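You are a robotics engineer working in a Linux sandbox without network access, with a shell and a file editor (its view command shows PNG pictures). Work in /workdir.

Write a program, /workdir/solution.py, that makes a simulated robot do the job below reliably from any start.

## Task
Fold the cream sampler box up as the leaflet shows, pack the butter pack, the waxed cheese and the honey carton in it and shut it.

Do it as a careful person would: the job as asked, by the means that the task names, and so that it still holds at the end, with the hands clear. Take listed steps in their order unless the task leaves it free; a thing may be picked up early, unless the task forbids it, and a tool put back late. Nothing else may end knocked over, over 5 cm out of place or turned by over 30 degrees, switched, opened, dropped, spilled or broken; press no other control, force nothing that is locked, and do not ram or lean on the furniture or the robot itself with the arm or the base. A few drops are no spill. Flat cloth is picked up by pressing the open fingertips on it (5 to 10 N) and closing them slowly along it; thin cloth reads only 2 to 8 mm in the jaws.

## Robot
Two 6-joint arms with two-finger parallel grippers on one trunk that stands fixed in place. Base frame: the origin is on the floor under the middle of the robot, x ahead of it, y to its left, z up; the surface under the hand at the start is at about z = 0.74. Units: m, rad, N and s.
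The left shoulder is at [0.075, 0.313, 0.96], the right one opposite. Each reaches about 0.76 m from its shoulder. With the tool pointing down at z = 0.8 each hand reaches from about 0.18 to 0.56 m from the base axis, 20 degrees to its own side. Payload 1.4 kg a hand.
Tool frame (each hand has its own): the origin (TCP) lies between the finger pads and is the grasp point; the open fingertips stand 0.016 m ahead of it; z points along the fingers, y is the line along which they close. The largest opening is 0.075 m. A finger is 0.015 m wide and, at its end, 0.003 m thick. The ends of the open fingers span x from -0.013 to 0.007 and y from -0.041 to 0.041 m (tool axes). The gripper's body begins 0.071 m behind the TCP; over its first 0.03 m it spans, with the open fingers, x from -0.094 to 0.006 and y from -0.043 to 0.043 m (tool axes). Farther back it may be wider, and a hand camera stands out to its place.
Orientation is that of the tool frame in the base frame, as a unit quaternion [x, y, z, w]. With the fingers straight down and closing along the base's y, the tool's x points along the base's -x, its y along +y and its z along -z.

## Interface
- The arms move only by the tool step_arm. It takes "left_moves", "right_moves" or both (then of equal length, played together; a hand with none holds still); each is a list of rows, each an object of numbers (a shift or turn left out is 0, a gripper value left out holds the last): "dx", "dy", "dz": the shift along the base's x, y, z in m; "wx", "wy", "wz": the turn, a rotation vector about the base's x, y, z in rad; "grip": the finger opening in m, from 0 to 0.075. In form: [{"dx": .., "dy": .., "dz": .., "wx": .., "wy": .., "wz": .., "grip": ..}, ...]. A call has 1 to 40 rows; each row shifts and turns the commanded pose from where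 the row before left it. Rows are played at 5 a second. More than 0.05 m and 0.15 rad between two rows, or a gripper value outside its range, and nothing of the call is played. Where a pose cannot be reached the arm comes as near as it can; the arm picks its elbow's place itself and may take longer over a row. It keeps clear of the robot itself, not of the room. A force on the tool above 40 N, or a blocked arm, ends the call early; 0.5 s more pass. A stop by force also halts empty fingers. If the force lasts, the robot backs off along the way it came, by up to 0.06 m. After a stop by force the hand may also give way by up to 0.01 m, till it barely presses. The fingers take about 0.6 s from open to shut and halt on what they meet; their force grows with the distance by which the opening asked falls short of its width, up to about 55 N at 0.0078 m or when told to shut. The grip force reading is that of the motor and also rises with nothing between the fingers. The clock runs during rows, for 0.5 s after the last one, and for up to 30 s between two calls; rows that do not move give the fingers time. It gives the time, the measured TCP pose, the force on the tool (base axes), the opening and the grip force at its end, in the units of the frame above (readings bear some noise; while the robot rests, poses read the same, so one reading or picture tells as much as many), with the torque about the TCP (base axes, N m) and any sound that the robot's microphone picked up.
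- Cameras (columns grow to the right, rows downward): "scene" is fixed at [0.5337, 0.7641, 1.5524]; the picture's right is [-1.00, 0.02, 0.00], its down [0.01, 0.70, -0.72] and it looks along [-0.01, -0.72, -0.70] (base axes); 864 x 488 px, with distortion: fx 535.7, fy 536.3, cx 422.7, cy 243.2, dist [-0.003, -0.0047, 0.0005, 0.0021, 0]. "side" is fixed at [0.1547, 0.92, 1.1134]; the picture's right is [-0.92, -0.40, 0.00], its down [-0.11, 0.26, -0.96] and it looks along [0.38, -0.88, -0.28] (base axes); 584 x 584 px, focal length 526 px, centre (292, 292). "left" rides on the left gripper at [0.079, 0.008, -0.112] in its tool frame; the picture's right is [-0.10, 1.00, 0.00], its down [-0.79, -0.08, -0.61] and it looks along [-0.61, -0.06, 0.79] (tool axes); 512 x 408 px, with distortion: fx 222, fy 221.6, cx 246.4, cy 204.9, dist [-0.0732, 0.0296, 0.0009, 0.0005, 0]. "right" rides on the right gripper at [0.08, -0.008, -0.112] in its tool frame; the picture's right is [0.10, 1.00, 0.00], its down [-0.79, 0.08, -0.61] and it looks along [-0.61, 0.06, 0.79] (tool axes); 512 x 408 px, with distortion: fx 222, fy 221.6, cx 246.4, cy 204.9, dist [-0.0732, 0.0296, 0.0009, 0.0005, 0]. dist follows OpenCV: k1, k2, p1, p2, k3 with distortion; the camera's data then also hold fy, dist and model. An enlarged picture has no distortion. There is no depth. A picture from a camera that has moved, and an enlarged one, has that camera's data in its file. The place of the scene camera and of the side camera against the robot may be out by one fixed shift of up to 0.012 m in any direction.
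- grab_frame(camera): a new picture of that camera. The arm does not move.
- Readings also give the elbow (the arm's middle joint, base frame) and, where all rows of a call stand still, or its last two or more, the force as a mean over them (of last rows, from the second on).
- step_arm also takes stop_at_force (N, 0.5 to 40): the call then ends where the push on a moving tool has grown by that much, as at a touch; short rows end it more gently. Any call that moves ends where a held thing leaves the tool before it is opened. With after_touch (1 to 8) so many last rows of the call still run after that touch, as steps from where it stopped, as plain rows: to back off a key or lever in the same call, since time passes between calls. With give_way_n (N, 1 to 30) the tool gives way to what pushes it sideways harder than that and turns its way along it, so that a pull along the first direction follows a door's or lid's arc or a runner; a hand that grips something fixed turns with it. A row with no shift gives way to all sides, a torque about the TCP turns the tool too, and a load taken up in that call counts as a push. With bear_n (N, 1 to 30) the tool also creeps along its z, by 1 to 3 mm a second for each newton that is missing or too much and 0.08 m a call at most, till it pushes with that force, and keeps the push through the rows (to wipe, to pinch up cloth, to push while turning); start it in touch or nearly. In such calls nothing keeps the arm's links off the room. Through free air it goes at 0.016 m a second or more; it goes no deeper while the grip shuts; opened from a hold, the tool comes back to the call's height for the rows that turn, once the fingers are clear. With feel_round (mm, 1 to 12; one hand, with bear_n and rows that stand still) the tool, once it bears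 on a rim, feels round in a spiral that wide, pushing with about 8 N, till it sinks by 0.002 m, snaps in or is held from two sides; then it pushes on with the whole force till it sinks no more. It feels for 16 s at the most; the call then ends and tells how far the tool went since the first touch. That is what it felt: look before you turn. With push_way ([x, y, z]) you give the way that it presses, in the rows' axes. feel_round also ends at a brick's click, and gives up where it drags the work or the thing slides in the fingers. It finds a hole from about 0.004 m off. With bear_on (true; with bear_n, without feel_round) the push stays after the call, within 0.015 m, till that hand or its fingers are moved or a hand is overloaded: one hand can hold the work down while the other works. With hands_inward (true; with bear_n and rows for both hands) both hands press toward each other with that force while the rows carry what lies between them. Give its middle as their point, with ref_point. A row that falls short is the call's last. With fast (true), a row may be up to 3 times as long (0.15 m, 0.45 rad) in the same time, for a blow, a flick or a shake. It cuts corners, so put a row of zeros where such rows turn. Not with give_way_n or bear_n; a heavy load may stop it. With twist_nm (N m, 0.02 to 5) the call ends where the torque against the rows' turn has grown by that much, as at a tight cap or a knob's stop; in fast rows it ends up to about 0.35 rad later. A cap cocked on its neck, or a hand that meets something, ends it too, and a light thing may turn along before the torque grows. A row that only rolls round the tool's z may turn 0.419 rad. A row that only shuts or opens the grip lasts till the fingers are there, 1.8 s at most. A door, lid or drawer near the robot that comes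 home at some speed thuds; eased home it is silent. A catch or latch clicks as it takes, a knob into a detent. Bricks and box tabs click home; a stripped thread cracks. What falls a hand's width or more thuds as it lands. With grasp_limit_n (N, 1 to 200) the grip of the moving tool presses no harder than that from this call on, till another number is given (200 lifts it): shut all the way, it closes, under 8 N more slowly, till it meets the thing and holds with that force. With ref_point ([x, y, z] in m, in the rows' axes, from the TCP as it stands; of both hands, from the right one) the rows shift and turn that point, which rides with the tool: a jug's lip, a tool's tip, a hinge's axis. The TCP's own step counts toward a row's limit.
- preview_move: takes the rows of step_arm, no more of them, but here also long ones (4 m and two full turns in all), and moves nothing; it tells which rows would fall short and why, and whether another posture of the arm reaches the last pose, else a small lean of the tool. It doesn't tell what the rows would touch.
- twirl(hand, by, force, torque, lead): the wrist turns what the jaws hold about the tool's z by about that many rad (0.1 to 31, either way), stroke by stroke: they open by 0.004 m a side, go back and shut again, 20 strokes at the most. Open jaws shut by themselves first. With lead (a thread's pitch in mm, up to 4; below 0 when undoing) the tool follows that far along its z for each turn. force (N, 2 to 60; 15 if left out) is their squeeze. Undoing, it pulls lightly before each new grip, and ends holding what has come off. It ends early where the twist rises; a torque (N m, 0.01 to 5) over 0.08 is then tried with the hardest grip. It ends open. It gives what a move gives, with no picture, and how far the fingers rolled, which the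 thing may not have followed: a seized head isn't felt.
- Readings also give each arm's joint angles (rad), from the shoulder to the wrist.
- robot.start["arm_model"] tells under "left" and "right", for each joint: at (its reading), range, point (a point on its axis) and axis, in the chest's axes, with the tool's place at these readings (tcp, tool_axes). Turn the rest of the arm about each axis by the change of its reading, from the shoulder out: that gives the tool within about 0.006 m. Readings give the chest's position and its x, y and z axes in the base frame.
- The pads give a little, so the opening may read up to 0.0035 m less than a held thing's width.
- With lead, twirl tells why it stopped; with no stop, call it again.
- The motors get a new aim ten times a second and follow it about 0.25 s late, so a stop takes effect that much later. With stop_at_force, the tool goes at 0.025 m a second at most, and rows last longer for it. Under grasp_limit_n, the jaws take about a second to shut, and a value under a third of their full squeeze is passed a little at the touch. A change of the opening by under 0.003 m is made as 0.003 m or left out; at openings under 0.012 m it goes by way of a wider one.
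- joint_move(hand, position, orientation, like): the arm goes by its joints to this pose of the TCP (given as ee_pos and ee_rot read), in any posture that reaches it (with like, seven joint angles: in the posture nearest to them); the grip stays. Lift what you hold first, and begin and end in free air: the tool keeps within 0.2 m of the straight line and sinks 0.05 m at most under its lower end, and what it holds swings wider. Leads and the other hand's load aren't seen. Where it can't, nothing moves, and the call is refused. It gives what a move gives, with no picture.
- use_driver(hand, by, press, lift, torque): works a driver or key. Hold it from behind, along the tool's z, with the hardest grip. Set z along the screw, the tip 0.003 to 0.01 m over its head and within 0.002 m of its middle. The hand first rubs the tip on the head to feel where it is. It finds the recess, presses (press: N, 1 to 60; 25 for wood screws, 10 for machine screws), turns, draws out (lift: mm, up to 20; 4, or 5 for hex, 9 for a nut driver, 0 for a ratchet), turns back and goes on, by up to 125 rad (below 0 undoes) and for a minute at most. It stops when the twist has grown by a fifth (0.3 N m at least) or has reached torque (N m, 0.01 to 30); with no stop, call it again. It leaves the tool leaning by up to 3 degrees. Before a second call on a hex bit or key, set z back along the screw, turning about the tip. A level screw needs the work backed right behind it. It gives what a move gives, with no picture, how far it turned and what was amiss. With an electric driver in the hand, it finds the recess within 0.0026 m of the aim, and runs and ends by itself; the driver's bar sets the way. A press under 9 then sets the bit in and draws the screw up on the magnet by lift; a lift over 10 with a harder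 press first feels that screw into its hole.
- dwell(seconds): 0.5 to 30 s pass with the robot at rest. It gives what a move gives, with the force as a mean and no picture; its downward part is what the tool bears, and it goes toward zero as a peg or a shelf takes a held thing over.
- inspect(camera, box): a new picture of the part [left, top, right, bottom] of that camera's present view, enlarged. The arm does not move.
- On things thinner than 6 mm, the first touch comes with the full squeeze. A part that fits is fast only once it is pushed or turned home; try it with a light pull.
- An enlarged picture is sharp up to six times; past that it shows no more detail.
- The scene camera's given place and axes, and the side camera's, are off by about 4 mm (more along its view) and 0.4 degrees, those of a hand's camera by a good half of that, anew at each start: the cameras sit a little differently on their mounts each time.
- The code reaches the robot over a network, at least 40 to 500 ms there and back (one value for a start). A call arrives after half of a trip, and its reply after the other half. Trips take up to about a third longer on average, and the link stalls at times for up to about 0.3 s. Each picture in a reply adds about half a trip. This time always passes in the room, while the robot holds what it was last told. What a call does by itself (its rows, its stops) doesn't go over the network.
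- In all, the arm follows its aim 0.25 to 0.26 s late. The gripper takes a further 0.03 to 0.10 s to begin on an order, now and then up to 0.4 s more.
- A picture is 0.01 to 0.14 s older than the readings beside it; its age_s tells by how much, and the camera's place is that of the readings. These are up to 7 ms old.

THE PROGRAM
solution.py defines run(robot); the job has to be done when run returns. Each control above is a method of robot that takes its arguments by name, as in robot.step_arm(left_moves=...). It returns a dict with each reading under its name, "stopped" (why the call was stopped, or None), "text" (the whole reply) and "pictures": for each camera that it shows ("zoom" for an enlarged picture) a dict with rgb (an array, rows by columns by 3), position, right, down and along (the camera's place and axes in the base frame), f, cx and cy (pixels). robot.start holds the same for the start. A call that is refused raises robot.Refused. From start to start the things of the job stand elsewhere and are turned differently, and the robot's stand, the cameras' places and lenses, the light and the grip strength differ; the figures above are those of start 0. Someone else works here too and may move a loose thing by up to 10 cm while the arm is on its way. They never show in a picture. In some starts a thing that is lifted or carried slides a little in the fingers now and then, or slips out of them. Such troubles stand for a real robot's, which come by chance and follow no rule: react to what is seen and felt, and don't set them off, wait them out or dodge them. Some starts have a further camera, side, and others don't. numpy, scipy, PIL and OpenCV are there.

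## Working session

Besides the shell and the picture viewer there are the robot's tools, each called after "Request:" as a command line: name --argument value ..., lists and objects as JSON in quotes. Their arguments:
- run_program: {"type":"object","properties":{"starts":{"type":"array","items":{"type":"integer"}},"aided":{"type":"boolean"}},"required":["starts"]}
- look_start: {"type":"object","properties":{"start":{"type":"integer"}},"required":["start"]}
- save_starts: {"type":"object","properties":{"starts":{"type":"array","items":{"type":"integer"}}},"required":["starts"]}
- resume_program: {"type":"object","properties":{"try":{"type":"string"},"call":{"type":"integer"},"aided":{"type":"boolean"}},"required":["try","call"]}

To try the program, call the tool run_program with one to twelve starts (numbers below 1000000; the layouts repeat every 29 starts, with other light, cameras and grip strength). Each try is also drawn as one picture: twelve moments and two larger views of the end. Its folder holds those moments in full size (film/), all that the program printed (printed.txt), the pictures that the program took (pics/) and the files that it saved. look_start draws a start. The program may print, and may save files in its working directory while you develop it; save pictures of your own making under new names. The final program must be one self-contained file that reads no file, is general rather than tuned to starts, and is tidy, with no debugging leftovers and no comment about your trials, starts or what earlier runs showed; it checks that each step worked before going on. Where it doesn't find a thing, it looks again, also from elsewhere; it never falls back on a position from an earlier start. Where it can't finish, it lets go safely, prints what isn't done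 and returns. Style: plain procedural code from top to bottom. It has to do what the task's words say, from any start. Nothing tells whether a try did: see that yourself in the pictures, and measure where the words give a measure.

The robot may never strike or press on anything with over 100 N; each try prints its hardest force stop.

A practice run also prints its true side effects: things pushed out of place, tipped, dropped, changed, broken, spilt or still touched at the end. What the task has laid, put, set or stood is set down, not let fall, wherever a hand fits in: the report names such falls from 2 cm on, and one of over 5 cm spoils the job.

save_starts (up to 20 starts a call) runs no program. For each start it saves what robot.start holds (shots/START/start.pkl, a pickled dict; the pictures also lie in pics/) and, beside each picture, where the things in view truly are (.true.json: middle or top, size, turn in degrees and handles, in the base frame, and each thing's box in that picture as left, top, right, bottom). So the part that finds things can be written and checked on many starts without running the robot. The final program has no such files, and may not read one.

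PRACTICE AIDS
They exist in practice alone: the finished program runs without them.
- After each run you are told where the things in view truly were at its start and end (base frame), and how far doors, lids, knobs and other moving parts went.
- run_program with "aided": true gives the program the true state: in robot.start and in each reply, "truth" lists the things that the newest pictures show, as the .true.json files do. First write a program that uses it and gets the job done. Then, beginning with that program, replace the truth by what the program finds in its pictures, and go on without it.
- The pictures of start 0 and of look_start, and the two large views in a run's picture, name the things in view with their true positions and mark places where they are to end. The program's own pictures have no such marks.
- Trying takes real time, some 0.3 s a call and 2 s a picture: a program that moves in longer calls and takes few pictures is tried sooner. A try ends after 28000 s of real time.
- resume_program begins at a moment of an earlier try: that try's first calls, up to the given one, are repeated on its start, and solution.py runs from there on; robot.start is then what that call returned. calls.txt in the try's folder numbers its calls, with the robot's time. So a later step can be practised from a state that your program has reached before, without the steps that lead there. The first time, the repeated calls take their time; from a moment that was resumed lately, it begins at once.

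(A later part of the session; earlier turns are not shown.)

```bash
cd /workdir; cat v/parts/4_fold.py
```

```text
def carry_box(goal):
    """Take the box by its right wall, and slide it round to a place and heading."""
    start, spot = S.box, np.array([-38, -103, 28])
    stand_by('left')
    travel('right', at(spot + 40 * UP, DOWN, 38))
    move('right', [at(spot)], step=15)
    pinch('right', 'right wall')
    angle, path = wrap(goal[2] - start[2]), []
    for part in np.linspace(0, 1, 13):
        # The lid must have swung clear of what stands beyond it before the box moves away from the robot.
        ahead = part ** 3 if goal[0] > start[0] else 1 - (1 - part) ** 3
        S.box = start + (ahead * (goal[0] - start[0]), part * (goal[1] - start[1]), part * angle)
        path.append(at(spot, DOWN))
    move('right', path + 2 * WAIT + [at(grip=36)] + 2 * WAIT + [at(spot + 60 * UP)])


def lies_at(goal, distance, angle):
    return np.linalg.norm(S.box[:2] - goal[:2]) < distance and abs(wrap(S.box[2] - goal[2])) < angle


def turn_box(place):
    for _ in range(4):
        watch_box('right')
        if lies_at(place(), 18, 6):
            return
        carry_box(place())
    raise Trouble('the box does not come to its place')


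def fetch_back(place):
    """Bring the box to its place again if it has been pushed far from it."""
    if not lies_at(place(), 45, 16):
        if S.creases['right side'] > 60:
            turn_box(place)
        else:
            square_blank()


# ---------------------------------------------------------------- folding the tray

FRONT = np.array([-66.5, 0, 1.5])
BEFORE_FRONT = -130 * U


def expect(hand, angles, tolerance, target=MIDDLE):
    """Look whether creases have come to rest at about these angles."""
    S.creases.update(angles)
    watch_box(hand, angles, target)
    for name, angle in angles.items():
        if abs(S.creases[name] - angle) > tolerance:
            raise Trouble(f'the {name} stands at {S.creases[name]:.0f} degrees')


def pinch(hand, name, least=1, most=5):
    move(hand, [way(grip=0)] + 3 * WAIT)
    if not least < width(hand) < most:
        raise Trouble(f'the {name} is not in the fingers')


def hold_down(hand, point, toward, tilt, force):
    """Pin the card to the table with the shut fingertips, the hand leaning out of the other one's way."""
    stand_by(OTHER[hand])
    travel(hand, at(point + 15 * UP, lean(toward, tilt, across(toward)), 0))
    move(hand, [at(point + 3 * UP, push=-3 * UP), at(push=-force * UP)], step=6, ramp=6)


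def prise_up(hand, edge, out, length, top):
    """Start a crease: set one fingertip against the panel's edge, pin the card with the other, and roll the hand."""
    level = across(out)
    stand_by(OTHER[hand])
    travel(hand, at(edge + 9 * out + 12 * UP, lean(out, 7, level), 75, finger=out))
    move(hand, [at(edge + 9 * out, push=-2 * UP, finger=out), at(edge - 2 * out, push=-1.5 * out - 2 * UP, finger=out)]
         + WAIT, step=5)
    pin = (fingertip(hand) - 75 * out) * (1, 1, 0) + 3 * UP
    move(hand, [at(pin, lean(out, 5, level), push=-21 * UP, finger=-out)], ramp=5)
    move(hand, [at(pin, grip=65, finger=-out)] + 2 * WAIT, grasp_limit_n=14)
    path = []
    for angle in top * np.linspace(0, 1, 11) ** 1.7:
        span = 75 * out + length * (swing(out, UP, angle) - out) - 3 * UP
        slope = np.degrees(np.arctan2(span[2], span @ out))
        path.append(at(pin, lean(out, -slope, level), np.linalg.norm(span) - 10,
                       -np.interp(angle, (20, 45), (21, 15)) * UP, -out))
    move(hand, path)
    move(hand, [at(pin, grip=75, finger=-out)] + WAIT + [at(push=ZERO), at(pin + 15 * out + 60 * UP, finger=-out)],
         ramp=7, grasp_limit_n=200)


def slip_under(hand, hinge, out, radius):
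    travel(hand, at(hinge + (radius + 35) * out + 20 * UP, lean(out, 45, across(out)), 0))
    move(hand, [at(hinge + (radius + 30) * out + 4 * UP), at(hinge + radius * out + 4 * UP, push=-out)], step=8)


def sweep(hand, hinge, out, radius, top, most, seconds=2):
    """Carry a panel over from behind, pushing the harder the more it lags, until an angle or a force is reached."""
    def behind(angle, force):
        return at(hinge + radius * swing(out, UP, angle), push=force * swing(UP, -out, angle - 10))

    reached, force = 10, 3
    for _ in range(20):
        goal = min(reached + 22, top)
        move(hand, [behind(goal, force)] + WAIT, step=7)
        arm = fingertip(hand) - hinge
        reached = np.degrees(np.arctan2(max(arm[2], 0), arm @ out))
        force = max(force + 0.2 * radius * np.radians(goal - reached), 0)
        if reached > top - 3 or force > most:
            break
    call('dwell', seconds=seconds)
    move(hand, [behind(angle, 0) for angle in np.linspace(reached, 60, 6)] + [at(hinge + 65 * out + 65 * UP)], ramp=6)


def bear(point, turn, grip, finger, least, most):
    """Lead a finger of the right hand to a point against a load, pushing the harder the more it lags; give the lag."""
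    push = yaw(-S.box[2]) @ S.aim['right'].push
    for _ in range(3):
        move('right', [at(point, turn, grip, push, finger)] + WAIT, step=8, ramp=1.5)
        lag = point - fingertip('right')
        push = np.clip(push + (0.13, 0, 0.4) * lag, least, most)
        if abs(lag[0]) < 2 and abs(lag[2]) < 4:
            break
    return lag


def fold_side(hand):
    """Fold a side wall far past upright, and farther if need be, until it springs back to just short of upright."""
    name, out = hand + ' side', SIGN[hand] * V
    watch_box(OTHER[hand], [name])
    if S.creases[name] < 14:
        prise_up(hand, 152.5 * out, out, 51, 50)
        expect(OTHER[hand], {name: 22}, 11)
    for top in (149, 156):
        if S.creases[name] < 84:
            hold_down(OTHER[hand], -45 * out, -out, 22, 20)
            slip_under(hand, 101.5 * out + 1.5 * UP, out, 38)
            sweep(hand, 101.5 * out + 1.5 * UP, out, 38, top, 11, 25)
            S.creases.update({hand + ' front ear': -9, hand + ' back ear': -9})
            expect(hand, {name: 87}, 16)


def wall_axes(side, angle):
    """The foot of a side wall that stands at an angle, the way up along it and the way in from it."""
    out = SIGN[side] * V
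    return 101.5 * out + 1.5 * UP, swing(out, UP, angle), swing(UP, -out, angle)


def twist_ear(hand, side, end, start, facing):
    """Pinch an ear from above and twist it in; the hand's camera faces along the ear or against it."""
    def on_ear(angle, wall=85, rise=0, grip=None):
        foot, up, inward = wall_axes(side, wall)
        along, fingers = swing(end, inward, angle), wall_axes(side, max(wall, 78))
        heading = facing * swing(end, fingers[2], angle)
        return at(foot + 63 * end + (33 + 5 * facing) * along + 27 * up + rise * fingers[1],
                  np.c_[heading, np.cross(heading, fingers[1]), -fingers[1]], grip)

    wall = S.creases[side + ' side']
    travel(hand, on_ear(start, wall, 50, 50))
    move(hand, [on_ear(start, wall)], step=20)
    move(hand, [on_ear(start, grip=0)], step=4)
    pinch(hand, 'ear')
    move(hand, [on_ear(angle) for angle in np.linspace(start, 150, 13)] + 4 * WAIT)
    move(hand, [on_ear(angle) for angle in np.linspace(150, 85, 6)] + [at(grip=25)] + WAIT + [on_ear(85, rise=60)])


def fold_back_ear(hand):
    """Twist a back ear in, then squeeze it flat on its wall, so that it rests past square and clears the back wall."""
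    name, out = hand + ' back ear', SIGN[hand] * V
    watch_box(OTHER[hand], [name])
    hold_down(OTHER[hand], max(-25, 295 - S.box[0]) * U - 45 * out, -out, 22, 14)
    if S.creases[name] < 55:
        twist_ear(hand, hand, U, S.creases[name], -1)
    foot, up, inward = wall_axes(hand, 80)
    wall = foot + 21 * up + 30 * U
    astride = wall + 12 * inward
    travel(hand, at(astride + 70 * U, np.c_[-U, -SIGN[hand] * inward, -up], 48))
    move(hand, [at(astride)] + WAIT, step=12)
    move(hand, [at(wall + 2.5 * inward, grip=0)] + 8 * WAIT, step=3)
    squeezed = width(hand)
    move(hand, [at(astride + 4 * U, grip=48), at(astride + 30 * U + 50 * up)], step=8)
    expect(hand, {name: 96}, 25)
    if squeezed < 5:
        raise Trouble(f'the {name} was not caught')


def fold_front_ear(side):
    """Twist a front ear in, to rest a little short of square, so that the front wall will take it along."""
    name = side + ' front ear'
    watch_box('left', [name])
    if S.creases[name] < 55:
        hold_down('left', 135 * U, U, 25, 14)
        twist_ear('right', side, -U, S.creases[name], -SIGN[side])
        expect('right', {name: 79}, 25)


def on_front(wall, inner, reach, outside=0):
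    """A point on the inner wall, for the slopes of the front wall and of the inner wall."""
    return FRONT + 53 * swing(-U, UP, wall) + reach * swing(-U, UP, inner) + outside * swing(-U, UP, inner - 90)


def front_turn(angle):
    return lean(-U, angle, across(U))


def raise_front():
    """Pinch the inner wall, which stands a little off the table, and carry the front wall upright by it."""
    travel('right', at(FRONT - 125 * U + 30 * UP, front_turn(58), 40, finger=-U))
    move('right', [at(FRONT - 120 * U + 3 * UP, finger=-U), at(FRONT - 80 * U + 3 * UP, push=1.5 * U, finger=-U)], step=7)
    move('right', [at(on_front(0, 45, 28), front_turn(45), 0, ZERO)], step=6)
    pinch('right', 'inner wall')

    def carried(angle, push):
        return at(on_front(angle, 45 + 0.68 * angle, 28), front_turn(45 - 0.68 * angle), push=push)

    S.creases.update({'front wall': 37, 'wall top': 30})
    move('right', [carried(angle, U - UP) for angle in range(10, 91, 10)] + 3 * WAIT)
    move('right', [carried(angle, ZERO) for angle in (75, 60, 45)] + [at(on_front(42, 62, 28), front_turn(28), 14)])


def crease_wall_top():
    """Grip right down to the front wall and twist the wall top well over, or the next crease would take its share."""
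    def twisted(wall, inner, force=0, grip=None):
        return at(FRONT + 50 * swing(-U, UP, wall), front_turn(90 - inner), grip, -force * UP)

    move('right', [twisted(42, 55)] + WAIT, step=8)
    move('right', [at(grip=0)] + 5 * WAIT, grasp_limit_n=35)
    move('right', [twisted(*stage) for stage in ((30, 58, 2), (18, 62, 4), (6, 68, 7), (2, 90, 9), (2, 118, 9))] + WAIT, step=8)
    call('dwell', seconds=12)
    S.creases.update({'front wall': 12, 'wall top': 64})
    move('right', [twisted(10, 102, 3), twisted(20, 86), twisted(20, 86, grip=18)] + WAIT + [at(on_front(20, 86, 75))],
         step=12, grasp_limit_n=200)


def on_inner_wall(droop):
    return FRONT + 53 * UP + 7 * U + 37 * swing(U, -UP, droop)


def roll_inner_wall():
    """Push the front wall upright with one finger, and roll the hand so that the other bears the inner wall down."""
    start = S.creases['front wall']
    travel('right', at(on_front(start, start, 25, 8), front_turn(55), 68, finger=-U))
    move('right', [at(on_front(start, start, -9, 5), finger=-U)], step=8)
    for angle in np.linspace(start, 93, 6)[1:]:
        outer = on_front(angle, angle, np.interp(angle, (55, 90), (-10, -15)))
        bear(outer, front_turn(55), 68, -U, (0, 0, -2), (5, 0, 1))
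    move('right', [at(outer, grip=grip, finger=-U) for grip in np.linspace(68, 50, 6)])
    for droop in range(-35, 36, 10):
        span = on_inner_wall(droop) - on_front(90, 90, np.interp(droop, (-35, -5), (-15, -24)))
        turn = front_turn(np.degrees(np.arctan2(span[2], span[0])))
        lag = bear(on_inner_wall(droop), turn, np.linalg.norm(span), U, (0, 0, -20), (5, 0, -1))
        snapped_through = lag[2] > 8
        if snapped_through:
            break
        if np.linalg.norm(lag) > 13:
            raise Trouble('the inner wall does not go down')
    move('right', [at(on_inner_wall(droop), front_turn(0), grip, 2 * U - force * UP, U)
                   for droop, grip, force in ((45, 35, 13), (55, 30, 12), (65, 24, 10), (75, 18, 8))] + WAIT, step=5)


def seat_tabs():
    """Pinch both walls and bear down while the pinch eases, until the tabs have dropped into their slots."""
    for force in (200, 14, 20, 10):
        if S.heard.count('click') < 2:
            move('right', [at(FRONT + 4 * U + 16 * UP, grip=0, push=-4 * UP)] + WAIT, grasp_limit_n=force)
            pinch('right', 'rolled wall', 5, 22)
            move('right', [at(push=-17 * UP)] + 2 * WAIT)
            for eased in (14, 9, 5):
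                move('right', 4 * WAIT, grasp_limit_n=min(eased, force))
            move('right', [at(grip=15, push=-2 * UP)] + 2 * WAIT, ramp=8)
    move('right', [at(grip=30, push=ZERO), at(FRONT + 4 * U + 100 * UP)], grasp_limit_n=200)
    S.creases.update({'wall top': 70, 'inner wall': 90})


def press_wall_top():
    """Press the wall top level with the breadth of the shut fingertips, which drives the tabs fully home."""
    travel('right', at(FRONT + 8 * U + 72 * UP, DOWN, 0))
    move('right', 2 * WAIT + [at(FRONT + 8 * U + 54 * UP, push=-4 * UP), at(push=-26 * UP)] + 2 * WAIT, step=6, ramp=2)
    height = fingertip('right')[2]
    move('right', [at(push=ZERO), at(FRONT + 8 * U + 100 * UP)], ramp=8)
    if height < 40:
        raise Trouble('the fingers slid off the front wall')


def lift_inner_wall():
    """Prise the inner wall up, as often as it takes for a finger to fit under it."""
    for _ in range(4):
        watch_box('left', ['wall top'])
        if S.creases['front wall'] + S.creases['wall top'] > 12:
            return
        prise_up('right', -171.5 * U + 30 * V, -U, 54, 56)
    raise Trouble('the inner wall does not come off the table')


def fold_front():
    """Raise the front wall, roll the inner wall over the ears and lock its tabs in the floor."""
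    watch_box('right', ['front wall'], BEFORE_FRONT)
    fresh = S.creases['wall top'] < 50 and S.creases['front wall'] < 22
    if fresh:
        lift_inner_wall()
    if S.creases['front wall'] < 78:
        hold_down('left', 5 * U + 32 * V, U, 33, 20)
        if fresh:
            raise_front()
            crease_wall_top()
        roll_inner_wall()
    else:
        travel('right', at(FRONT + 9 * U + 65 * UP, front_turn(0), 40))
        move('right', [at(FRONT + 9 * U + 16 * UP)] + WAIT, step=10)
    seat_tabs()
    expect('right', {'front wall': 89}, 11, BEFORE_FRONT)
    press_wall_top()
    S.creases.update({name: 89 for name in CREASES if name.endswith(('side', 'front ear', 'top', 'inner wall'))})
    if S.heard.count('click') < 2:
        raise Trouble('the tabs have not clicked home')
```

```bash
cd /workdir; cat v/parts/2_see.py
```

```text
# ---------------------------------------------------------------- the box as a chain of panels

def band(u0, v0, u1, v1):
    return [(u0, -v0), (u1, -v1), (u1, v1), (u0, v0)]


def mirrored(outline, along, side):
    return [(along * u, side * v) for u, v in outline]


def list_panels():
    """For each panel of the blank: its parent, a point of its crease, the way into it, and its outlines."""
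    wall = [(-63, 101.5), (63, 101.5), (63, 152), (-63, 152)]
    ear = [(63, 104), (121.3, 104), (121.3, 139.5), (102, 150.1), (63, 150.1)]
    wing = [(124, 97.3), (125.7, 105), (131.8, 114.1), (140.9, 122.1), (155, 131.4), (170, 139.3), (215.8, 139.3),
            (231.8, 97.3)]
    tab = [(-171.5, 39), (-174.5, 40), (-174.5, 71), (-171.5, 72)]
    panels = {'floor': (None, ZERO, U, [band(-66.5, 101.5, 66.5, 101.5)]),
              'front wall': ('floor', -66.5 * U, -U, [band(-66.5, 101.5, -117.5, 101.5)]),
              'wall top': ('front wall', -117.5 * U, -U, [band(-117.5, 98.5, -124.3, 98.5)]),
              'inner wall': ('wall top', -124.3 * U, -U, [band(-124.3, 98.5, -171.5, 95.5), tab, mirrored(tab, 1, -1)]),
              'back wall': ('floor', 66.5 * U, U, [band(66.5, 101, 117.8, 101)]),
              'lid': ('back wall', 117.8 * U, U, [band(117.8, 97.3, 240, 97.3)]),
              'flap': ('lid', 240 * U, U, [band(240, 92, 281.5, 80)])}
    for name, side in SIGN.items():
        panels[name + ' side'] = ('floor', side * 101.5 * V, side * V, [mirrored(wall, 1, side)])
        panels[name + ' front ear'] = (name + ' side', -63 * U, -U, [mirrored(ear, -1, side)])
        panels[name + ' back ear'] = (name + ' side', 63 * U, U, [mirrored(ear, 1, side)])
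        panels[name + ' wing'] = ('lid', side * 97.3 * V, side * V, [mirrored(wing, 1, side)])
    return panels


def list_rim():
    """Points along all outlines in the middle of the card, with their outward directions, panels and outlines."""
    rim = []
    outlines = [(number, np.c_[outline, np.full(len(outline), 1.5)])
                for number, panel in enumerate(PANELS.values()) for outline in panel[3]]
    for piece, (number, corners) in enumerate(outlines):
        for first, second in zip(corners, np.roll(corners, -1, 0)):
            length = np.linalg.norm(second - first)
            outward = np.cross(second - first, UP) / length
            outward *= np.sign(outward @ (first - corners.mean(0)))
            count = max(int(length / 4), 1)
            rim += [(first + (second - first) * (i + 0.5) / count, outward, number, piece) for i in range(count)]
    points, outward, panel, piece = map(np.array, zip(*rim))
    return Record(points=points, outward=outward, panel=panel, piece=piece, outlines=outlines)


PANELS = list_panels()
CREASES = list(PANELS)[1:]
RIM = list_rim()


def place_panels(box, creases):
    """Turn and shift of each panel in the room; and for each crease a point, its axis and the panels it carries."""
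    turns, shifts, hinges = {'floor': yaw(box[2])}, {'floor': np.r_[box[:2], 0]}, {}
    for number, name in enumerate(CREASES, 1):
        parent, point, inward, _ = PANELS[name]
        point, axis = point + 1.5 * UP, np.cross(inward, UP)
        fold = rotation(axis * np.radians(creases[name]))
        turns[name] = turns[parent] @ fold
        shifts[name] = shifts[parent] + turns[parent] @ (point - fold @ point)
        hinges[name] = (turns[parent] @ point + shifts[parent], turns[parent] @ axis, [])
        while name != 'floor':
            hinges[name][2].append(number)
            name = PANELS[name][0]
    return np.array(list(turns.values())), np.array(list(shifts.values())), hinges


def panel_corners(box, creases):
    turns, shifts, _ = place_panels(box, creases)
    return [corners @ turns[number].T + shifts[number] for number, corners in RIM.outlines]


def box_height():
    return max(40, np.vstack(panel_corners(S.box, S.creases))[:, 2].max())


# ---------------------------------------------------------------- pictures of the hand cameras

APEX = np.array([4.7, 0, 15])
CELL = 3
PLAN_ORIGIN = np.array([0, -630])
PLAN = np.dstack([*np.meshgrid(np.arange(0, 930, CELL), np.arange(-630, 630, CELL)), np.zeros((420, 310))])


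def picture(hand):
    """A picture without distortion, its colours scaled by those of the red table, and how the camera sits."""
    shot = S.robot.grab_frame(camera=hand)['pictures'][hand]
    lens = np.array([[shot['f'], 0, shot['cx']], [0, shot.get('fy', shot['f']), shot['cy']], [0, 0, 1]])
    even = np.array([[shot['f'], 0, shot['cx']], [0, shot['f'], shot['cy']], [0, 0, 1]])
    image = cv2.undistort(shot['rgb'], lens, np.array(shot.get('dist', np.zeros(5)), float), None, even)
    red, green, blue = cv2.split(cv2.GaussianBlur(image.astype(np.float32), (0, 0), 0.8) + 1)
    warm, pale = green / red, blue / green
    reddish = (warm > 0.42) & (warm < 0.68) & (pale > 0.74) & (red > 35)
    if reddish.sum() > 5000:
        S.tint[hand] = (0.56 / np.median(warm[reddish]), 0.875 / np.median(pale[reddish]), np.median(red[reddish]))
    warm, pale, bright = warm * S.tint[hand][0], pale * S.tint[hand][1], red / S.tint[hand][2]
    eye, axes = camera_place(shot)
    turn = axes @ S.mount[hand][1].T
    view = Record(hand=hand, angles=motor_angles(hand, (eye - turn @ S.mount[hand][0], turn)),
                  focal=shot['f'], centre=even[:2, 2], mount=S.mount[hand],
                  green=cv2.GaussianBlur(image[..., 1].astype(np.float32), (0, 0), 0.6),
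                  warm=warm, pale=pale, bright=bright,
                  table=(warm > 0.42) & (warm < 0.66) & (pale > 0.76) & (bright > 0.25),
                  card=(warm > 0.76) & (pale > 0.68) & (bright > 0.85))
    view.eye, view.axes = camera_pose(view, S.errors[hand])
    view.apex = find_apex(view)
    return view


def camera_pose(view, errors):
    tcp, turn, _ = tool_pose(view.hand, view.angles, errors)
    return tcp + turn @ (view.mount[0] + errors[18:21]), turn @ rotation(errors[21:24]) @ view.mount[1]


def look(hand, eye, target, roll=0):
    """Take a picture with the fingertips at `eye` and `target` well in view."""
    back = eye - target
    level = np.linalg.norm(back[:2]) + 1e-6
    turn = lean(np.r_[back[:2], 0] / level, np.degrees(np.arctan2(level, back[2])), yaw(roll) @ DOWN)
    travel(hand, way(eye, turn @ rotation(V * np.radians(9)), 0))
    move(hand, 2 * WAIT)
    return picture(hand)


def project(view, points):
    local = (points - view.eye) @ view.axes
    return view.focal * local[..., :2] / np.maximum(local[..., 2:], 5) + view.centre


def on_level(view, pixels, height=0):
    rays = np.c_[(pixels - view.centre) / view.focal, np.ones(len(pixels))] @ view.axes.T
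    return view.eye + rays * (height - view.eye[2]) / np.minimum(rays[:, 2:], -1e-3)


def sample(image, pixels):
    pixels = pixels.astype(np.float32)
    return cv2.remap(image.astype(np.float32), pixels[..., 0], pixels[..., 1], cv2.INTER_LINEAR)


def find_apex(view):
    """The pixel where the shut fingers end, or None where the background hides it."""
    left, top = np.int32(view.focal * apex_direction(view, IDEAL) + view.centre) - (11, 11)
    window = np.s_[top:top + 26, left:left + 23]
    rows, columns = np.nonzero((view.warm[window] > 0.72) & (view.bright[window] < 0.8))
    if len(rows) < 10 or rows.min() == 0 or np.ptp(columns[rows < rows.min() + 4]) > 9:
        return None
    return np.array([left + columns[rows < rows.min() + 4].mean(), top + rows.min()])


def apex_direction(view, errors):
    local = (APEX - view.mount[0] - errors[18:21]) @ rotation(errors[21:24]) @ view.mount[1]
    return local[:2] / local[2]


def evidence(view):
    """1 where card is seen against the table, -1 where the table itself is seen, and 0 elsewhere."""
    table = cv2.morphologyEx(view.table.astype(np.uint8), cv2.MORPH_OPEN, np.ones((5, 5)))
    inside = np.zeros_like(table)
    if table.any():
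        cv2.fillConvexPoly(inside, cv2.convexHull(cv2.findNonZero(table)), 1)
    ahead = on_level(view, np.indices(table.shape)[::-1].reshape(2, -1).T)[:, 0].reshape(table.shape)
    return (view.card & (inside > 0) & (ahead > S.near) & (ahead < S.far)).astype(np.float32) - view.table


def shadow(eye, box, creases):
    """The part of the plan of the table that the box hides from a camera."""
    hidden = np.zeros(PLAN.shape[:2], np.uint8)
    for corners in panel_corners(box, creases):
        spots = eye[:2] + (corners[:, :2] - eye[:2]) * eye[2] / np.maximum(eye[2] - corners[:, 2:], 20)
        cv2.fillConvexPoly(hidden, np.int32((spots - PLAN_ORIGIN) / CELL * 8), 1, shift=3)
    return hidden


def match_outline(view, plan, headings, scope):
    """For each heading, the place within `scope` of the last one where the box's outline fits best; best first."""
    matches, border = [], scope // CELL
    padded = np.pad(plan, border)
    for heading in headings:
        hidden = shadow(view.eye, np.r_[S.box[:2], heading], S.creases).astype(np.float32)
        pattern = hidden - 0.9 * cv2.GaussianBlur(hidden, (0, 0), 4)
        _, score, _, place = cv2.minMaxLoc(cv2.matchTemplate(padded, pattern, cv2.TM_CCORR))
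        matches.append((score, np.r_[S.box[:2] + (np.array(place) - border) * CELL, heading]))
    return [box for _, box in sorted(matches, key=lambda match: -match[0])]


def match_creases(view, plan, loose):
    """Set each loose crease to the angle, near the expected one, that best explains what is hidden."""
    expected = dict(S.creases)
    for name in 2 * list(loose):
        S.creases[name] = max(np.r_[expected[name], -15 * name.endswith('ear'):125:5], key=lambda angle: (
            plan[shadow(view.eye, S.box, {**S.creases, name: angle}) > 0].sum() - 0.6 * abs(angle - expected[name])))


def outline_in_picture(view, turns, shifts):
    """The rim points that stand out against the background: panels, places, pixels and outward directions."""
    turn = turns[RIM.panel]
    points = np.einsum('nij,nj->ni', turn, RIM.points) + shifts[RIM.panel]
    outward = np.einsum('nij,nj->ni', turn, RIM.outward)
    face = turn[:, :, 2] * np.sign(np.sum(turn[:, :, 2] * (view.eye - points), 1))[:, None]
    ahead = (points - view.eye) @ view.axes[:, 2] > 40
    covered = np.zeros(view.green.shape, np.uint8)
    faces = project(view, np.array([points + 1.5 * face, points - 1.5 * face]))
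    for piece in range(len(RIM.outlines)):
        corners = faces[:, ahead & (RIM.piece == piece)].reshape(-1, 2)
        if len(corners) > 4:
            cv2.fillConvexPoly(covered, cv2.convexHull(np.int32(corners * 8)), 1, shift=3)
    outer = face * np.where(np.sum(outward * (view.eye - points), 1) > 0, -1, 1)[:, None]
    points = points + 1.5 * outer
    pixels = project(view, points)
    along = project(view, points + np.cross(outward, face)) - pixels
    length = np.linalg.norm(along, axis=1) + 1e-9
    normal = along[:, ::-1] * [1, -1] / length[:, None]
    normal *= np.sign(np.sum(normal * (project(view, points + outward + outer) - pixels), 1))[:, None]
    free = sample(covered, np.array([pixels + 2.5 * normal, pixels + 4 * normal])).max(0) == 0
    keep = ahead & free & (pixels > 3).all(1) & (pixels < np.array(covered.shape[::-1]) - 4).all(1)
    return RIM.panel[keep], points[keep], pixels[keep], normal[keep], np.minimum(length[keep], 1)


def find_edges(view, pixels, normal, scope):
    """How far along each normal the nearest step from card to table lies, and whether there is one."""
    steps = np.arange(-scope - 3, scope + 4)
    line = pixels[:, None] + normal[:, None] * steps[:, None]
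    green = sample(view.green, line)
    fall = green[:, 1:-3] - green[:, 3:-1]
    before, peak, after = fall[:, :-2], fall[:, 1:-1], fall[:, 2:]
    edge = ((sample(view.table, line)[:, 6:] > 0.5) & (sample(view.card, line)[:, :-6] > 0.5)
            & (peak >= np.maximum(before, after)) & (peak > 12))
    offset = steps[3:-3] + 0.25 + 0.5 * (before - after) / np.minimum(before - 2 * peak + after, -1e-3)
    nearest = np.arange(len(pixels)), np.argmin(np.where(edge, abs(steps[3:-3]), 1e3), 1)
    return np.where(edge[nearest], offset[nearest], 0), edge[nearest]


def fit_outline(view, seen, box, creases, spread, scopes):
    """Fit the camera's pose, the box's place and its creases to the edges in a picture, each within its spread."""
    change, fitted = np.zeros(9 + len(CREASES)), Record(**vars(view))
    for scope in scopes:
        fitted.eye, fitted.axes = view.eye + change[:3], rotation(change[3:6]) @ view.axes
        fitted.box = box + change[6:9]
        fitted.creases = {name: creases[name] + more for name, more in zip(CREASES, change[9:])}
        turns, shifts, hinges = place_panels(fitted.box, fitted.creases)
        panel, points, pixels, normal, length = outline_in_picture(fitted, turns, shifts)
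        if len(points) < 20:
            return Record(share=0, count=0)
        offset, found = find_edges(view, pixels, normal, scope)
        depth = (points - fitted.eye) @ fitted.axes[:, 2:]
        slope = np.c_[normal * view.focal, -np.sum(normal * (pixels - view.centre), 1)] / depth @ fitted.axes.T
        hinged = [(np.r_[fitted.box[:2], 0], UP, range(len(PANELS)))] + [hinges[name] for name in CREASES]
        jacobian = np.c_[-slope, np.cross(slope, points - fitted.eye), slope[:, :2], np.radians(np.array(
            [np.cross(points - point, slope) @ axis * np.isin(panel, moved) for point, axis, moved in hinged]).T)]
        noise = max(scope / 3, 1)
        weight = found * length / (noise ** 2 + offset ** 2)
        fitted.information = jacobian.T @ (jacobian * weight[:, None])
        change = change + np.linalg.solve(fitted.information + np.diag(spread ** -2.0),
                                          jacobian.T @ (weight * offset) - change / spread ** 2)
    telling = (abs(sample(seen, np.array([pixels - 3 * normal, pixels + 3 * normal]))) > 0.5).all(0)
    fitted.count = np.sum(found & (abs(offset) < 1.5))
    fitted.share = fitted.count / max(np.sum(telling | found), 1)
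    return fitted


def locate_blank(view, headings, scope):
    """The camera's pose against the flat blank, found with the arm's errors still unknown; or None."""
    seen = evidence(view)
    spread = np.r_[[12] * 3, [0.06] * 3, [1e-4] * (3 + len(CREASES))]
    boxes = match_outline(view, sample(seen, project(view, PLAN)), headings, scope)[:5] if scope else [S.box]
    fits = [fit_outline(view, seen, box, S.creases, spread, (40, 40, 30, 30, 20, 20, 12, 12, 8, 6, 4, 3, 3, 3))
            for box in boxes]
    best = max(fits, key=lambda fit: fit.count)
    return best if best.share > 0.85 and best.count > 60 else None


def locate_box(view, loose=()):
    """Take the box's place and its creases from a picture; tell whether it was found."""
    seen = evidence(view)
    plan = sample(seen, project(view, PLAN))
    before = S.box, dict(S.creases)
    S.box = match_outline(view, plan, S.box[2] + np.arange(-36, 37, 4), 130)[0]
    match_creases(view, plan, loose)
    sprung = [name for name in CREASES if S.creases[name] > 8 and name not in ('wall top', 'inner wall')]
    spread = np.r_[[0.7] * 3, [0.002] * 3, 10, 10, 4,
                   [12 if name in loose else 4.5 if name in sprung else 0.5 for name in CREASES]]
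    fit = fit_outline(view, seen, S.box, S.creases, spread, (12, 12, 8, 8, 6, 4, 3, 3, 3))
    found = fit.share > 0.7 and fit.count > 50
    S.box, S.creases = (fit.box, fit.creases) if found else before
    return found


# ---------------------------------------------------------------- the things to be packed

def block(length, breadth):
    return np.array([(x * length / 2, y * breadth / 2, z) for x in (-1, 1) for y in (-1, 1) for z in (0, 32)])


WHEEL = np.array([radius * swing(U, V, angle) + z * UP for angle in range(0, 360, 15)
                  for radius, z in ((24, 0), (27.5, 8), (27.5, 24), (24, 32))])
# Shape, the width that is gripped, the turn that leaves it alike, the grip force, and its ratio of green to red.
ITEMS = {'butter pack': Record(shape=block(80, 46), width=46, period=180, force=12, warm=(0.8, 1.2)),
         'waxed cheese': Record(shape=WHEEL, width=55, period=15, force=12, warm=(0, 0.43)),
         'honey carton': Record(shape=block(54, 54), width=54, period=90, force=20, warm=(0.5, 0.86))}


def item_corners(name, place):
    return ITEMS[name].shape @ yaw(place[2]).T + np.r_[place[:2], 0]


def coloured(view, name):
    """Number the patches that are as red, or as yellow, as a thing. The red rim round a label may have gaps."""
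    if name == 'waxed cheese':
        pixels, gap = (view.warm < 0.43) & (view.bright > 0.3), 9
    else:
        pixels, gap = (view.warm > 0.42) & (view.pale < 0.68) & (view.bright > 0.3), 1
    return cv2.connectedComponents(cv2.dilate(np.uint8(pixels), np.ones((gap, gap))))[1] * pixels


def item_patches(view, name):
    """Outlines, in pixels, of the patches on the table that have a thing's colour and about its size."""
    low, high = ITEMS[name].warm
    patches = coloured(view, name)
    for number in np.flatnonzero(np.bincount(patches.ravel())[1:] > 60) + 1:
        outline = cv2.convexHull(cv2.findNonZero(np.uint8(patches == number)))[:, 0].astype(float)
        ground = on_level(view, outline, 32)
        middle = (ground.min(0) + ground.max(0)) / 2
        tone, area = np.percentile(view.warm[patches == number], 80), cv2.contourArea(np.float32(ground[:, :2]))
        if S.near < middle[0] < 750 and abs(middle[1]) < 620 and low < tone < high and 1200 < area < 9000:
            yield outline, middle


def locate_item(view, name):
    """Place and heading of a thing that is wholly in view, and by how much its shape misses; or None."""
    directions = np.array([swing(U, V, angle)[:2] for angle in range(0, 360, 15)]).T
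    fits = []
    for outline, middle in item_patches(view, name):
        extent = (outline @ directions).max(0) + 0.2
        scale = np.linalg.norm(middle - view.eye) / view.focal
        for heading in range(0, ITEMS[name].period, 45):
            fit = least_squares(lambda place: scale * (
                (project(view, item_corners(name, place)) @ directions).max(0) - extent), np.r_[middle[:2], heading])
            miss = np.sqrt(np.mean(fit.fun ** 2))
            # From afar the thin red rim of the cheese fades into its label.
            if miss < 3 or name == 'waxed cheese' and miss < 2.7 * scale:
                fits.append((fit.x, miss))
    return min(fits, key=lambda fit: fit[1], default=None)
```

```bash
cd /workdir; cat v/parts/3_prepare.py
```

```text
# ---------------------------------------------------------------- learning the arms and the table

MIDDLE = 53 * U
ASIDE = {'left': 390, 'right': 335}
# Places of the left fingertips, and the hand's roll, for pictures of the flat blank; the right hand mirrors them.
FIRST_LOOKS = [((310, 80, 280), 0), ((340, 260, 210), 0), ((400, 140, 190), -75), ((310, 150, 160), 35)]
SECOND_LOOKS = [((340, -20, 90), 0), ((350, 170, 130), 0), ((330, 90, 120), -125), ((420, 130, 110), -20)]
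# Places of the left fingertips, the spot that is looked at and the roll, for pictures of the things on the table.
TABLE_LOOKS = [((300, 320, 290), (400, 320, 0), 0), ((290, 270, 260), (300, 360, 0), 70),
               ((300, 150, 290), (400, 150, 0), 0), ((300, 380, 290), (400, 450, 0), 0),
               ((290, 200, 260), (300, 110, 0), -70), ((420, 300, 220), (500, 300, 0), 35)]


def find_blank():
    """Look for the flat blank all over the table, with either hand."""
    for hand, eye, target in (('left', (310, 80, 280), (410, 0, 0)), ('right', (310, -80, 280), (410, 0, 0)),
                              ('left', (300, 150, 300), (480, 100, 0)), ('right', (300, -150, 300), (480, -100, 0))):
        stand_by(OTHER[hand])
        S.box = np.array([450.0, 0, 0])
        fit = locate_blank(look(hand, np.array(eye), np.array(target)), range(0, 360, 6), 330)
        if fit and fit.count > 120:
            S.box = fit.box
            return
    raise Trouble('the flat box is not to be seen')


def calibrate(rounds):
    """The arms' errors and the blank's last place that explain the camera poses seen, and each pose's miss."""
    play_of_joints = np.diag(np.r_[[0.6] * 3, [0.002] * 3] ** -2)
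    sightings = []
    for number, fits in enumerate(rounds):
        for fit in fits:
            edges = 3 * fit.information[:6, :6] + 1e-6 * np.eye(6)
            weight = np.linalg.cholesky(np.linalg.inv(np.linalg.inv(edges) + np.linalg.inv(play_of_joints))).T
            sightings.append((number, fit, weight))

    def misses(values):
        errors, boxes = dict(zip(HANDS, USUAL + values[:48].reshape(2, 24) * SPREAD)), values[48:].reshape(-1, 3)
        rows = []
        for number, fit, weight in sightings:
            eye, axes = camera_pose(fit, errors[fit.hand])
            back = yaw(fit.box[2] - boxes[number, 2])
            eye = back @ (eye - np.r_[boxes[number, :2], 0]) + np.r_[fit.box[:2], 0]
            rows.append(weight @ np.r_[eye - fit.eye, rotation_vector(back @ axes @ fit.axes.T)])
        ends = [fit.focal * apex_direction(fit, errors[fit.hand]) + fit.centre - fit.apex
                for _, fit, _ in sightings if fit.apex is not None]
        return np.r_[np.ravel(rows), np.ravel(ends) / 2, values[:48]]

    start = np.r_[np.ravel([(S.errors[hand] - USUAL) / SPREAD for hand in HANDS]),
                  np.ravel([fits[0].box for fits in rounds])]
    result = least_squares(misses, start, method='lm', ftol=1e-4)
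    return (dict(zip(HANDS, USUAL + result.x[:48].reshape(2, 24) * SPREAD)), result.x[-3:],
            np.linalg.norm(result.fun[:6 * len(sightings)].reshape(-1, 6), axis=1))


def picture_blank(looks):
    """Picture the flat blank from several poses of each hand, and fit the camera's pose to each picture."""
    fits = []
    for hand, some in (('left', looks[:2]), ('right', looks), ('left', looks[2:])):
        stand_by(OTHER[hand])
        for eye, roll in some:
            target = np.clip(to_room(MIDDLE), (300, -80, 0), (450, 80, 0))
            view = look(hand, np.array(eye) * (1, SIGN[hand], 1), target, SIGN[hand] * roll)
            fit = locate_blank(view, (), 0) or locate_blank(view, S.box[2] + np.arange(-24, 25, 6), 130)
            fits += [fit] if fit else []
    if min(sum(fit.hand == hand for fit in fits) for hand in HANDS) < 3:
        raise Trouble('the flat box is not seen well enough')
    return fits


def learn_arms(looks):
    """Learn from pictures how the arms truly stand. One that disagrees is left out; if more do, all are dropped."""
    rounds = S.rounds + [picture_blank(looks)]
    for _ in range(2):
        errors, box, misses = calibrate(rounds)
        if misses.max() < 7:
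            S.errors, S.box, S.rounds = errors, box, rounds
            for hand in HANDS:
                aim_at_motors(hand, S.aim[hand].angles, 0)
            return
        worst = sum(rounds, [])[misses.argmax()]
        rounds = [[fit for fit in fits if fit is not worst] for fits in rounds]
    S.rounds = []
    raise Trouble('the pictures of the flat box do not agree')


def refine_arms():
    learn_arms(SECOND_LOOKS if S.rounds else FIRST_LOOKS + SECOND_LOOKS)


def map_table():
    """Find where the table is, how near its edge comes and where the room on it ends."""
    views = [look_aside(hand, *TABLE_LOOKS[0]) for hand in HANDS] + [Record(**vars(fit)) for fit in S.rounds[-1]]
    S.free = np.zeros(PLAN.shape[:2], np.uint8)
    for view in views:
        view.eye, view.axes = camera_pose(view, S.errors[view.hand])
        S.free |= (sample(view.table, project(view, PLAN)) > 0.9) & (np.linalg.norm(PLAN - view.eye, axis=2) < 700)
    S.free = cv2.morphologyEx(S.free, cv2.MORPH_OPEN, np.ones((5, 5)))
    ahead = PLAN[0, :, 0]
    S.near = ahead[np.argmax(S.free.sum(0) > 60)]
    for name in ITEMS:
        places = [place for place in (locate_item(view, name) for view in views) if place]
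        S.items[name] = min(places, key=lambda place: place[1])[0] if places else search_item(name)
        cv2.circle(S.free, np.int32((S.items[name][:2] - PLAN_ORIGIN) / CELL), 75 // CELL, 1, -1)
    S.free |= cv2.dilate(shadow(1e5 * UP, S.box, S.creases), np.ones((9, 9)))
    blocked = (S.free[abs(PLAN[:, 0, 1]) < 250] == 0).sum(0) > 12
    S.far = ahead[np.argmax((blocked & (ahead > 550)) | (ahead > 850))]


def survey():
    find_blank()
    learn_arms(FIRST_LOOKS)
    map_table()


# ---------------------------------------------------------------- handling the things

def look_aside(hand, eye, target, roll):
    mirror = (1, SIGN[hand], 1)
    stand_by(OTHER[hand])
    return look(hand, np.array(eye) * mirror, np.array(target) * mirror, SIGN[hand] * roll)


def search_item(name):
    """Look over the table from one place after another until a thing is found, first on the side where it was."""
    first = hand_for(S.items[name]) if name in S.items else 'left'
    for pair in (TABLE_LOOKS[:2], TABLE_LOOKS[2:4], TABLE_LOOKS[4:]):
        for hand in (first, OTHER[first]):
            for pose in pair:
                place = locate_item(look_aside(hand, *pose), name)
                if place:
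                    return place[0]
    raise Trouble(f'the {name} is not to be seen')


def hand_for(place):
    return min(HANDS, key=lambda hand: np.linalg.norm(place[:2] - S.arm[hand].points[0, :2]))


def obstacles(name):
    """The corners of the other things, and of the panels of the box that stand off the table."""
    return ([item_corners(other, S.items[other]) for other in ITEMS.keys() - {name}]
            + [corners for corners in panel_corners(S.box, S.creases) if corners[:, 2].max() > 12])


def distance_to(corners, point):
    return -cv2.pointPolygonTest(cv2.convexHull(np.float32(corners[:, :2])), tuple(point[:2]), True)


def grip_turn(place, heading):
    """Fingers down at a heading; close to the robot the hand leans, to keep its camera off the trunk."""
    return yaw(heading) @ lean(U, np.clip(0.45 * (225 - place[0]), 0, 28), DOWN)


def grip_cost(hand, name, heading):
    """How ill a heading of the hand suits a thing: the reach it lacks, and how near it comes to what is around."""
    middle = np.r_[S.items[name][:2], 10]
    fingers = [middle + yaw(heading) @ (5, side, 0) for side in (-42, 42)]
    return (out_of_reach(hand, middle, grip_turn(middle, heading)) + abs(heading) / 30
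            + max(0, 250 - middle[0]) * max(0, abs(heading) - 50) / 60
            + sum(3 * max(0, 14 - distance_to(corners, finger)) for corners in obstacles(name) for finger in fingers))


def grip_headings(name):
    period = ITEMS[name].period
    return [heading for heading in wrap(S.items[name][2], period) + period * np.arange(-10, 11) if abs(heading) < 150]


def hover_over(name):
    """Hold an open hand just over a thing, until a picture from there finds it in place; give hand and heading."""
    for _ in range(4):
        hand, last = hand_for(S.items[name]), S.items[name][:2]
        heading = min(grip_headings(name), key=lambda angle: grip_cost(hand, name, angle))
        stand_by(OTHER[hand])
        travel(hand, way(np.r_[last, 70], grip_turn(last, heading), 75))
        move(hand, 2 * WAIT)
        place = locate_item(picture(hand), name)
        S.items[name] = place[0] if place else search_item(name)
        twist = wrap(S.items[name][2] - heading, ITEMS[name].period)
        if place and np.linalg.norm(S.items[name][:2] - last) < 12 and abs(twist) < 8:
            return hand, heading + twist
    raise Trouble(f'the {name} is not seen clearly')


def fetch(hand, name, heading, end, final):
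    """Grip a thing and carry it low over the table, till it hangs over `end` with the hand at a final heading."""
    item, start = ITEMS[name], np.r_[S.items[name][:2], 10]
    move(hand, [way(start + 40 * UP, grip_turn(start, heading)), way(start + 10 * UP)] + 2 * WAIT, step=7)
    if fingertip(hand)[2] > 28:
        raise Trouble(f'a finger has landed on the {name}')
    move(hand, [way(start)] + WAIT, step=7)
    turn = tool_pose(hand, S.aim[hand].angles, S.errors[hand])[1]
    move(hand, [way(turn=turn, grip=0)] + 5 * WAIT, grasp_limit_n=item.force)
    if abs(width(hand) - item.width) > 6:
        raise Trouble(f'the {name} is not in the fingers')
    S.carrying = True
    lift = 15 + max((corners[:, 2].max() for corners in obstacles(name) for point in np.linspace(start, end, 20)
                     if distance_to(corners, point) < 56), default=0)
    move(hand, [way(start + part * (end - start) + lift * UP, yaw(part * (final - heading)) @ turn)
                for part in (0, 0.5, 1)], step=20)


def put_down(hand, name, place):
    """Ease a thing down the last bit to a place of the fingertips, open the fingers off it, and rise."""
    move(hand, [way(place, push=-UP)] + WAIT, step=6)
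    if abs(width(hand) - ITEMS[name].width) > 6:
        raise Trouble(f'the {name} has slipped out')
    S.carrying, aim = False, S.aim[hand]
    point = aim.tcp + aim.turn @ TIP
    move(hand, [way(grip=min(width(hand) + 16, 75))] + 3 * WAIT + [way(point + 70 * UP)], step=15, grasp_limit_n=200)
    S.items[name] = np.r_[point[:2], np.degrees(np.arctan2(-aim.turn[0, 1], aim.turn[1, 1]))]


def parking_place(name, hand):
    """The nearest spot beside the work that is bare table and clear of the other things."""
    bare = S.free > cv2.dilate(shadow(1e5 * UP, S.box, S.creases), np.ones((11, 11)))
    room = cv2.distanceTransform(np.uint8(bare), cv2.DIST_L2, 5) * CELL
    side, ahead = SIGN[hand] * PLAN[..., 1], PLAN[..., 0]
    cost = (np.maximum(side - ASIDE[hand] - 30, 4 * (ASIDE[hand] + 30 - side)) + 4 * np.maximum(0, 45 - room)
            + 0.1 * np.linalg.norm(PLAN[..., :2] - S.items[name][:2], axis=2) + np.maximum(0, abs(ahead - 385) - 95))
    for neighbour in ITEMS.keys() - {name}:
        cost += 3 * np.maximum(0, 115 - np.linalg.norm(PLAN[..., :2] - S.items[neighbour][:2], axis=2))
    return PLAN[np.unravel_index(cost.argmin(), cost.shape)]


def park(name):
    """Set a thing down beside the work, square to the table."""
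    hand, heading = hover_over(name)
    end = parking_place(name, hand) + 10 * UP
    fetch(hand, name, heading, end, 0)
    put_down(hand, name, end)


def in_the_way(name):
    place = S.items[name]
    hand = hand_for(place)
    return (SIGN[hand] * place[1] < ASIDE[hand]
            or min(grip_cost(hand, name, heading) for heading in grip_headings(name)) > 5)


def clear_table():
    """Move the things out of the room that folding and turning the box takes, the outermost first."""
    for name in sorted(ITEMS, key=lambda name: -abs(S.items[name][1])):
        if in_the_way(name):
            park(name)


# ---------------------------------------------------------------- moving the box

def watch_box(hand, loose=(), target=MIDDLE, height=250):
    """Find the box, and the angles of its loose creases, from above; failing that, from other places."""
    for hand, side, rise in ((hand, 50, 0), (OTHER[hand], 70, 30), (hand, 170, 40), (OTHER[hand], 170, 40)):
        stand_by(OTHER[hand])
        middle = to_room(target)
        eye = np.array([np.clip(middle[0] - 20, 300, 370), middle[1] + SIGN[hand] * side, height + rise])
        view = look(hand, eye, middle)
        if locate_box(view, loose):
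            return view
    raise Trouble('the box is not to be seen')


def lengthwise():
    """The box's place with the lid pointing away from the robot and the floor on the table."""
    return np.array([max(min(335, S.far - 300), S.near + 55, 310), 0, 0])


def crosswise():
    """The box's place with the lid pointing to the left, so that each hand has one end of it."""
    return np.array([360.0, -50, 90])


def drag_blank(shift, angle):
    """Press two fingertips on the flat blank, far apart and over the table, shift its middle and turn it about that."""
    middle, force = to_room(MIDDLE), 6
    card = cv2.morphologyEx(shadow(1e5 * UP, S.box, S.creases), cv2.MORPH_CLOSE, np.ones((3, 3)))
    spots = PLAN[cv2.erode(card, np.ones((17, 17))) > 0]

    def carried(points, part):
        return middle + part * shift + (points - middle) @ yaw(part * angle).T + 3 * UP

    strokes = {}
    for hand in HANDS:
        cost = np.linalg.norm(carried(spots, 0.5) - carried(middle, 0.5) - SIGN[hand] * 165 * V, axis=1)
        for place in (carried(spots, 0), carried(spots, 1)):
            cost += 5 * np.maximum(0, max(S.near + 20, 260) - place[:, 0])
            cost += 2 * np.maximum(0, np.linalg.norm((place - S.arm[hand].points[0])[:, :2], axis=1) - 470)
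        spot = spots[cost.argmin()]
        strokes[hand] = []
        for part in np.linspace(0, 1, 9):
            ahead = carried(spot, part + 0.01) - carried(spot, part)
            strokes[hand].append(way(carried(spot, part), push=force * (0.6 * ahead / np.linalg.norm(ahead) - UP)))
        travel(hand, way(carried(spot, 0) + 15 * UP, lean(SIGN[hand] * V, 10, DOWN), 0))
    move('left', *([way(strokes[hand][0].point, push=-force * UP)] for hand in HANDS), step=5)
    move('left', *(strokes[hand] + 2 * WAIT for hand in HANDS), step=14)
    move('left', *([way(push=-force * UP), way(push=ZERO), way(strokes[hand][-1].point + 50 * UP)] for hand in HANDS))
    S.box = np.r_[(middle + shift - yaw(S.box[2] + angle) @ MIDDLE)[:2], S.box[2] + angle]


def square_blank():
    """Slide the flat blank, stroke by stroke, until it lies lengthwise before the robot."""
    for _ in range(12):
        watch_box('left')
        shift, angle = np.r_[lengthwise()[:2], 0] + MIDDLE - to_room(MIDDLE), -wrap(S.box[2])
        if np.linalg.norm(shift) < 12 and abs(angle) < 4:
            return
        drag_blank(shift, np.clip(angle, -55, 55) if np.linalg.norm(shift) < 70 or abs(angle) < 25 else 0)
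    raise Trouble('the flat box does not come to its place')
```

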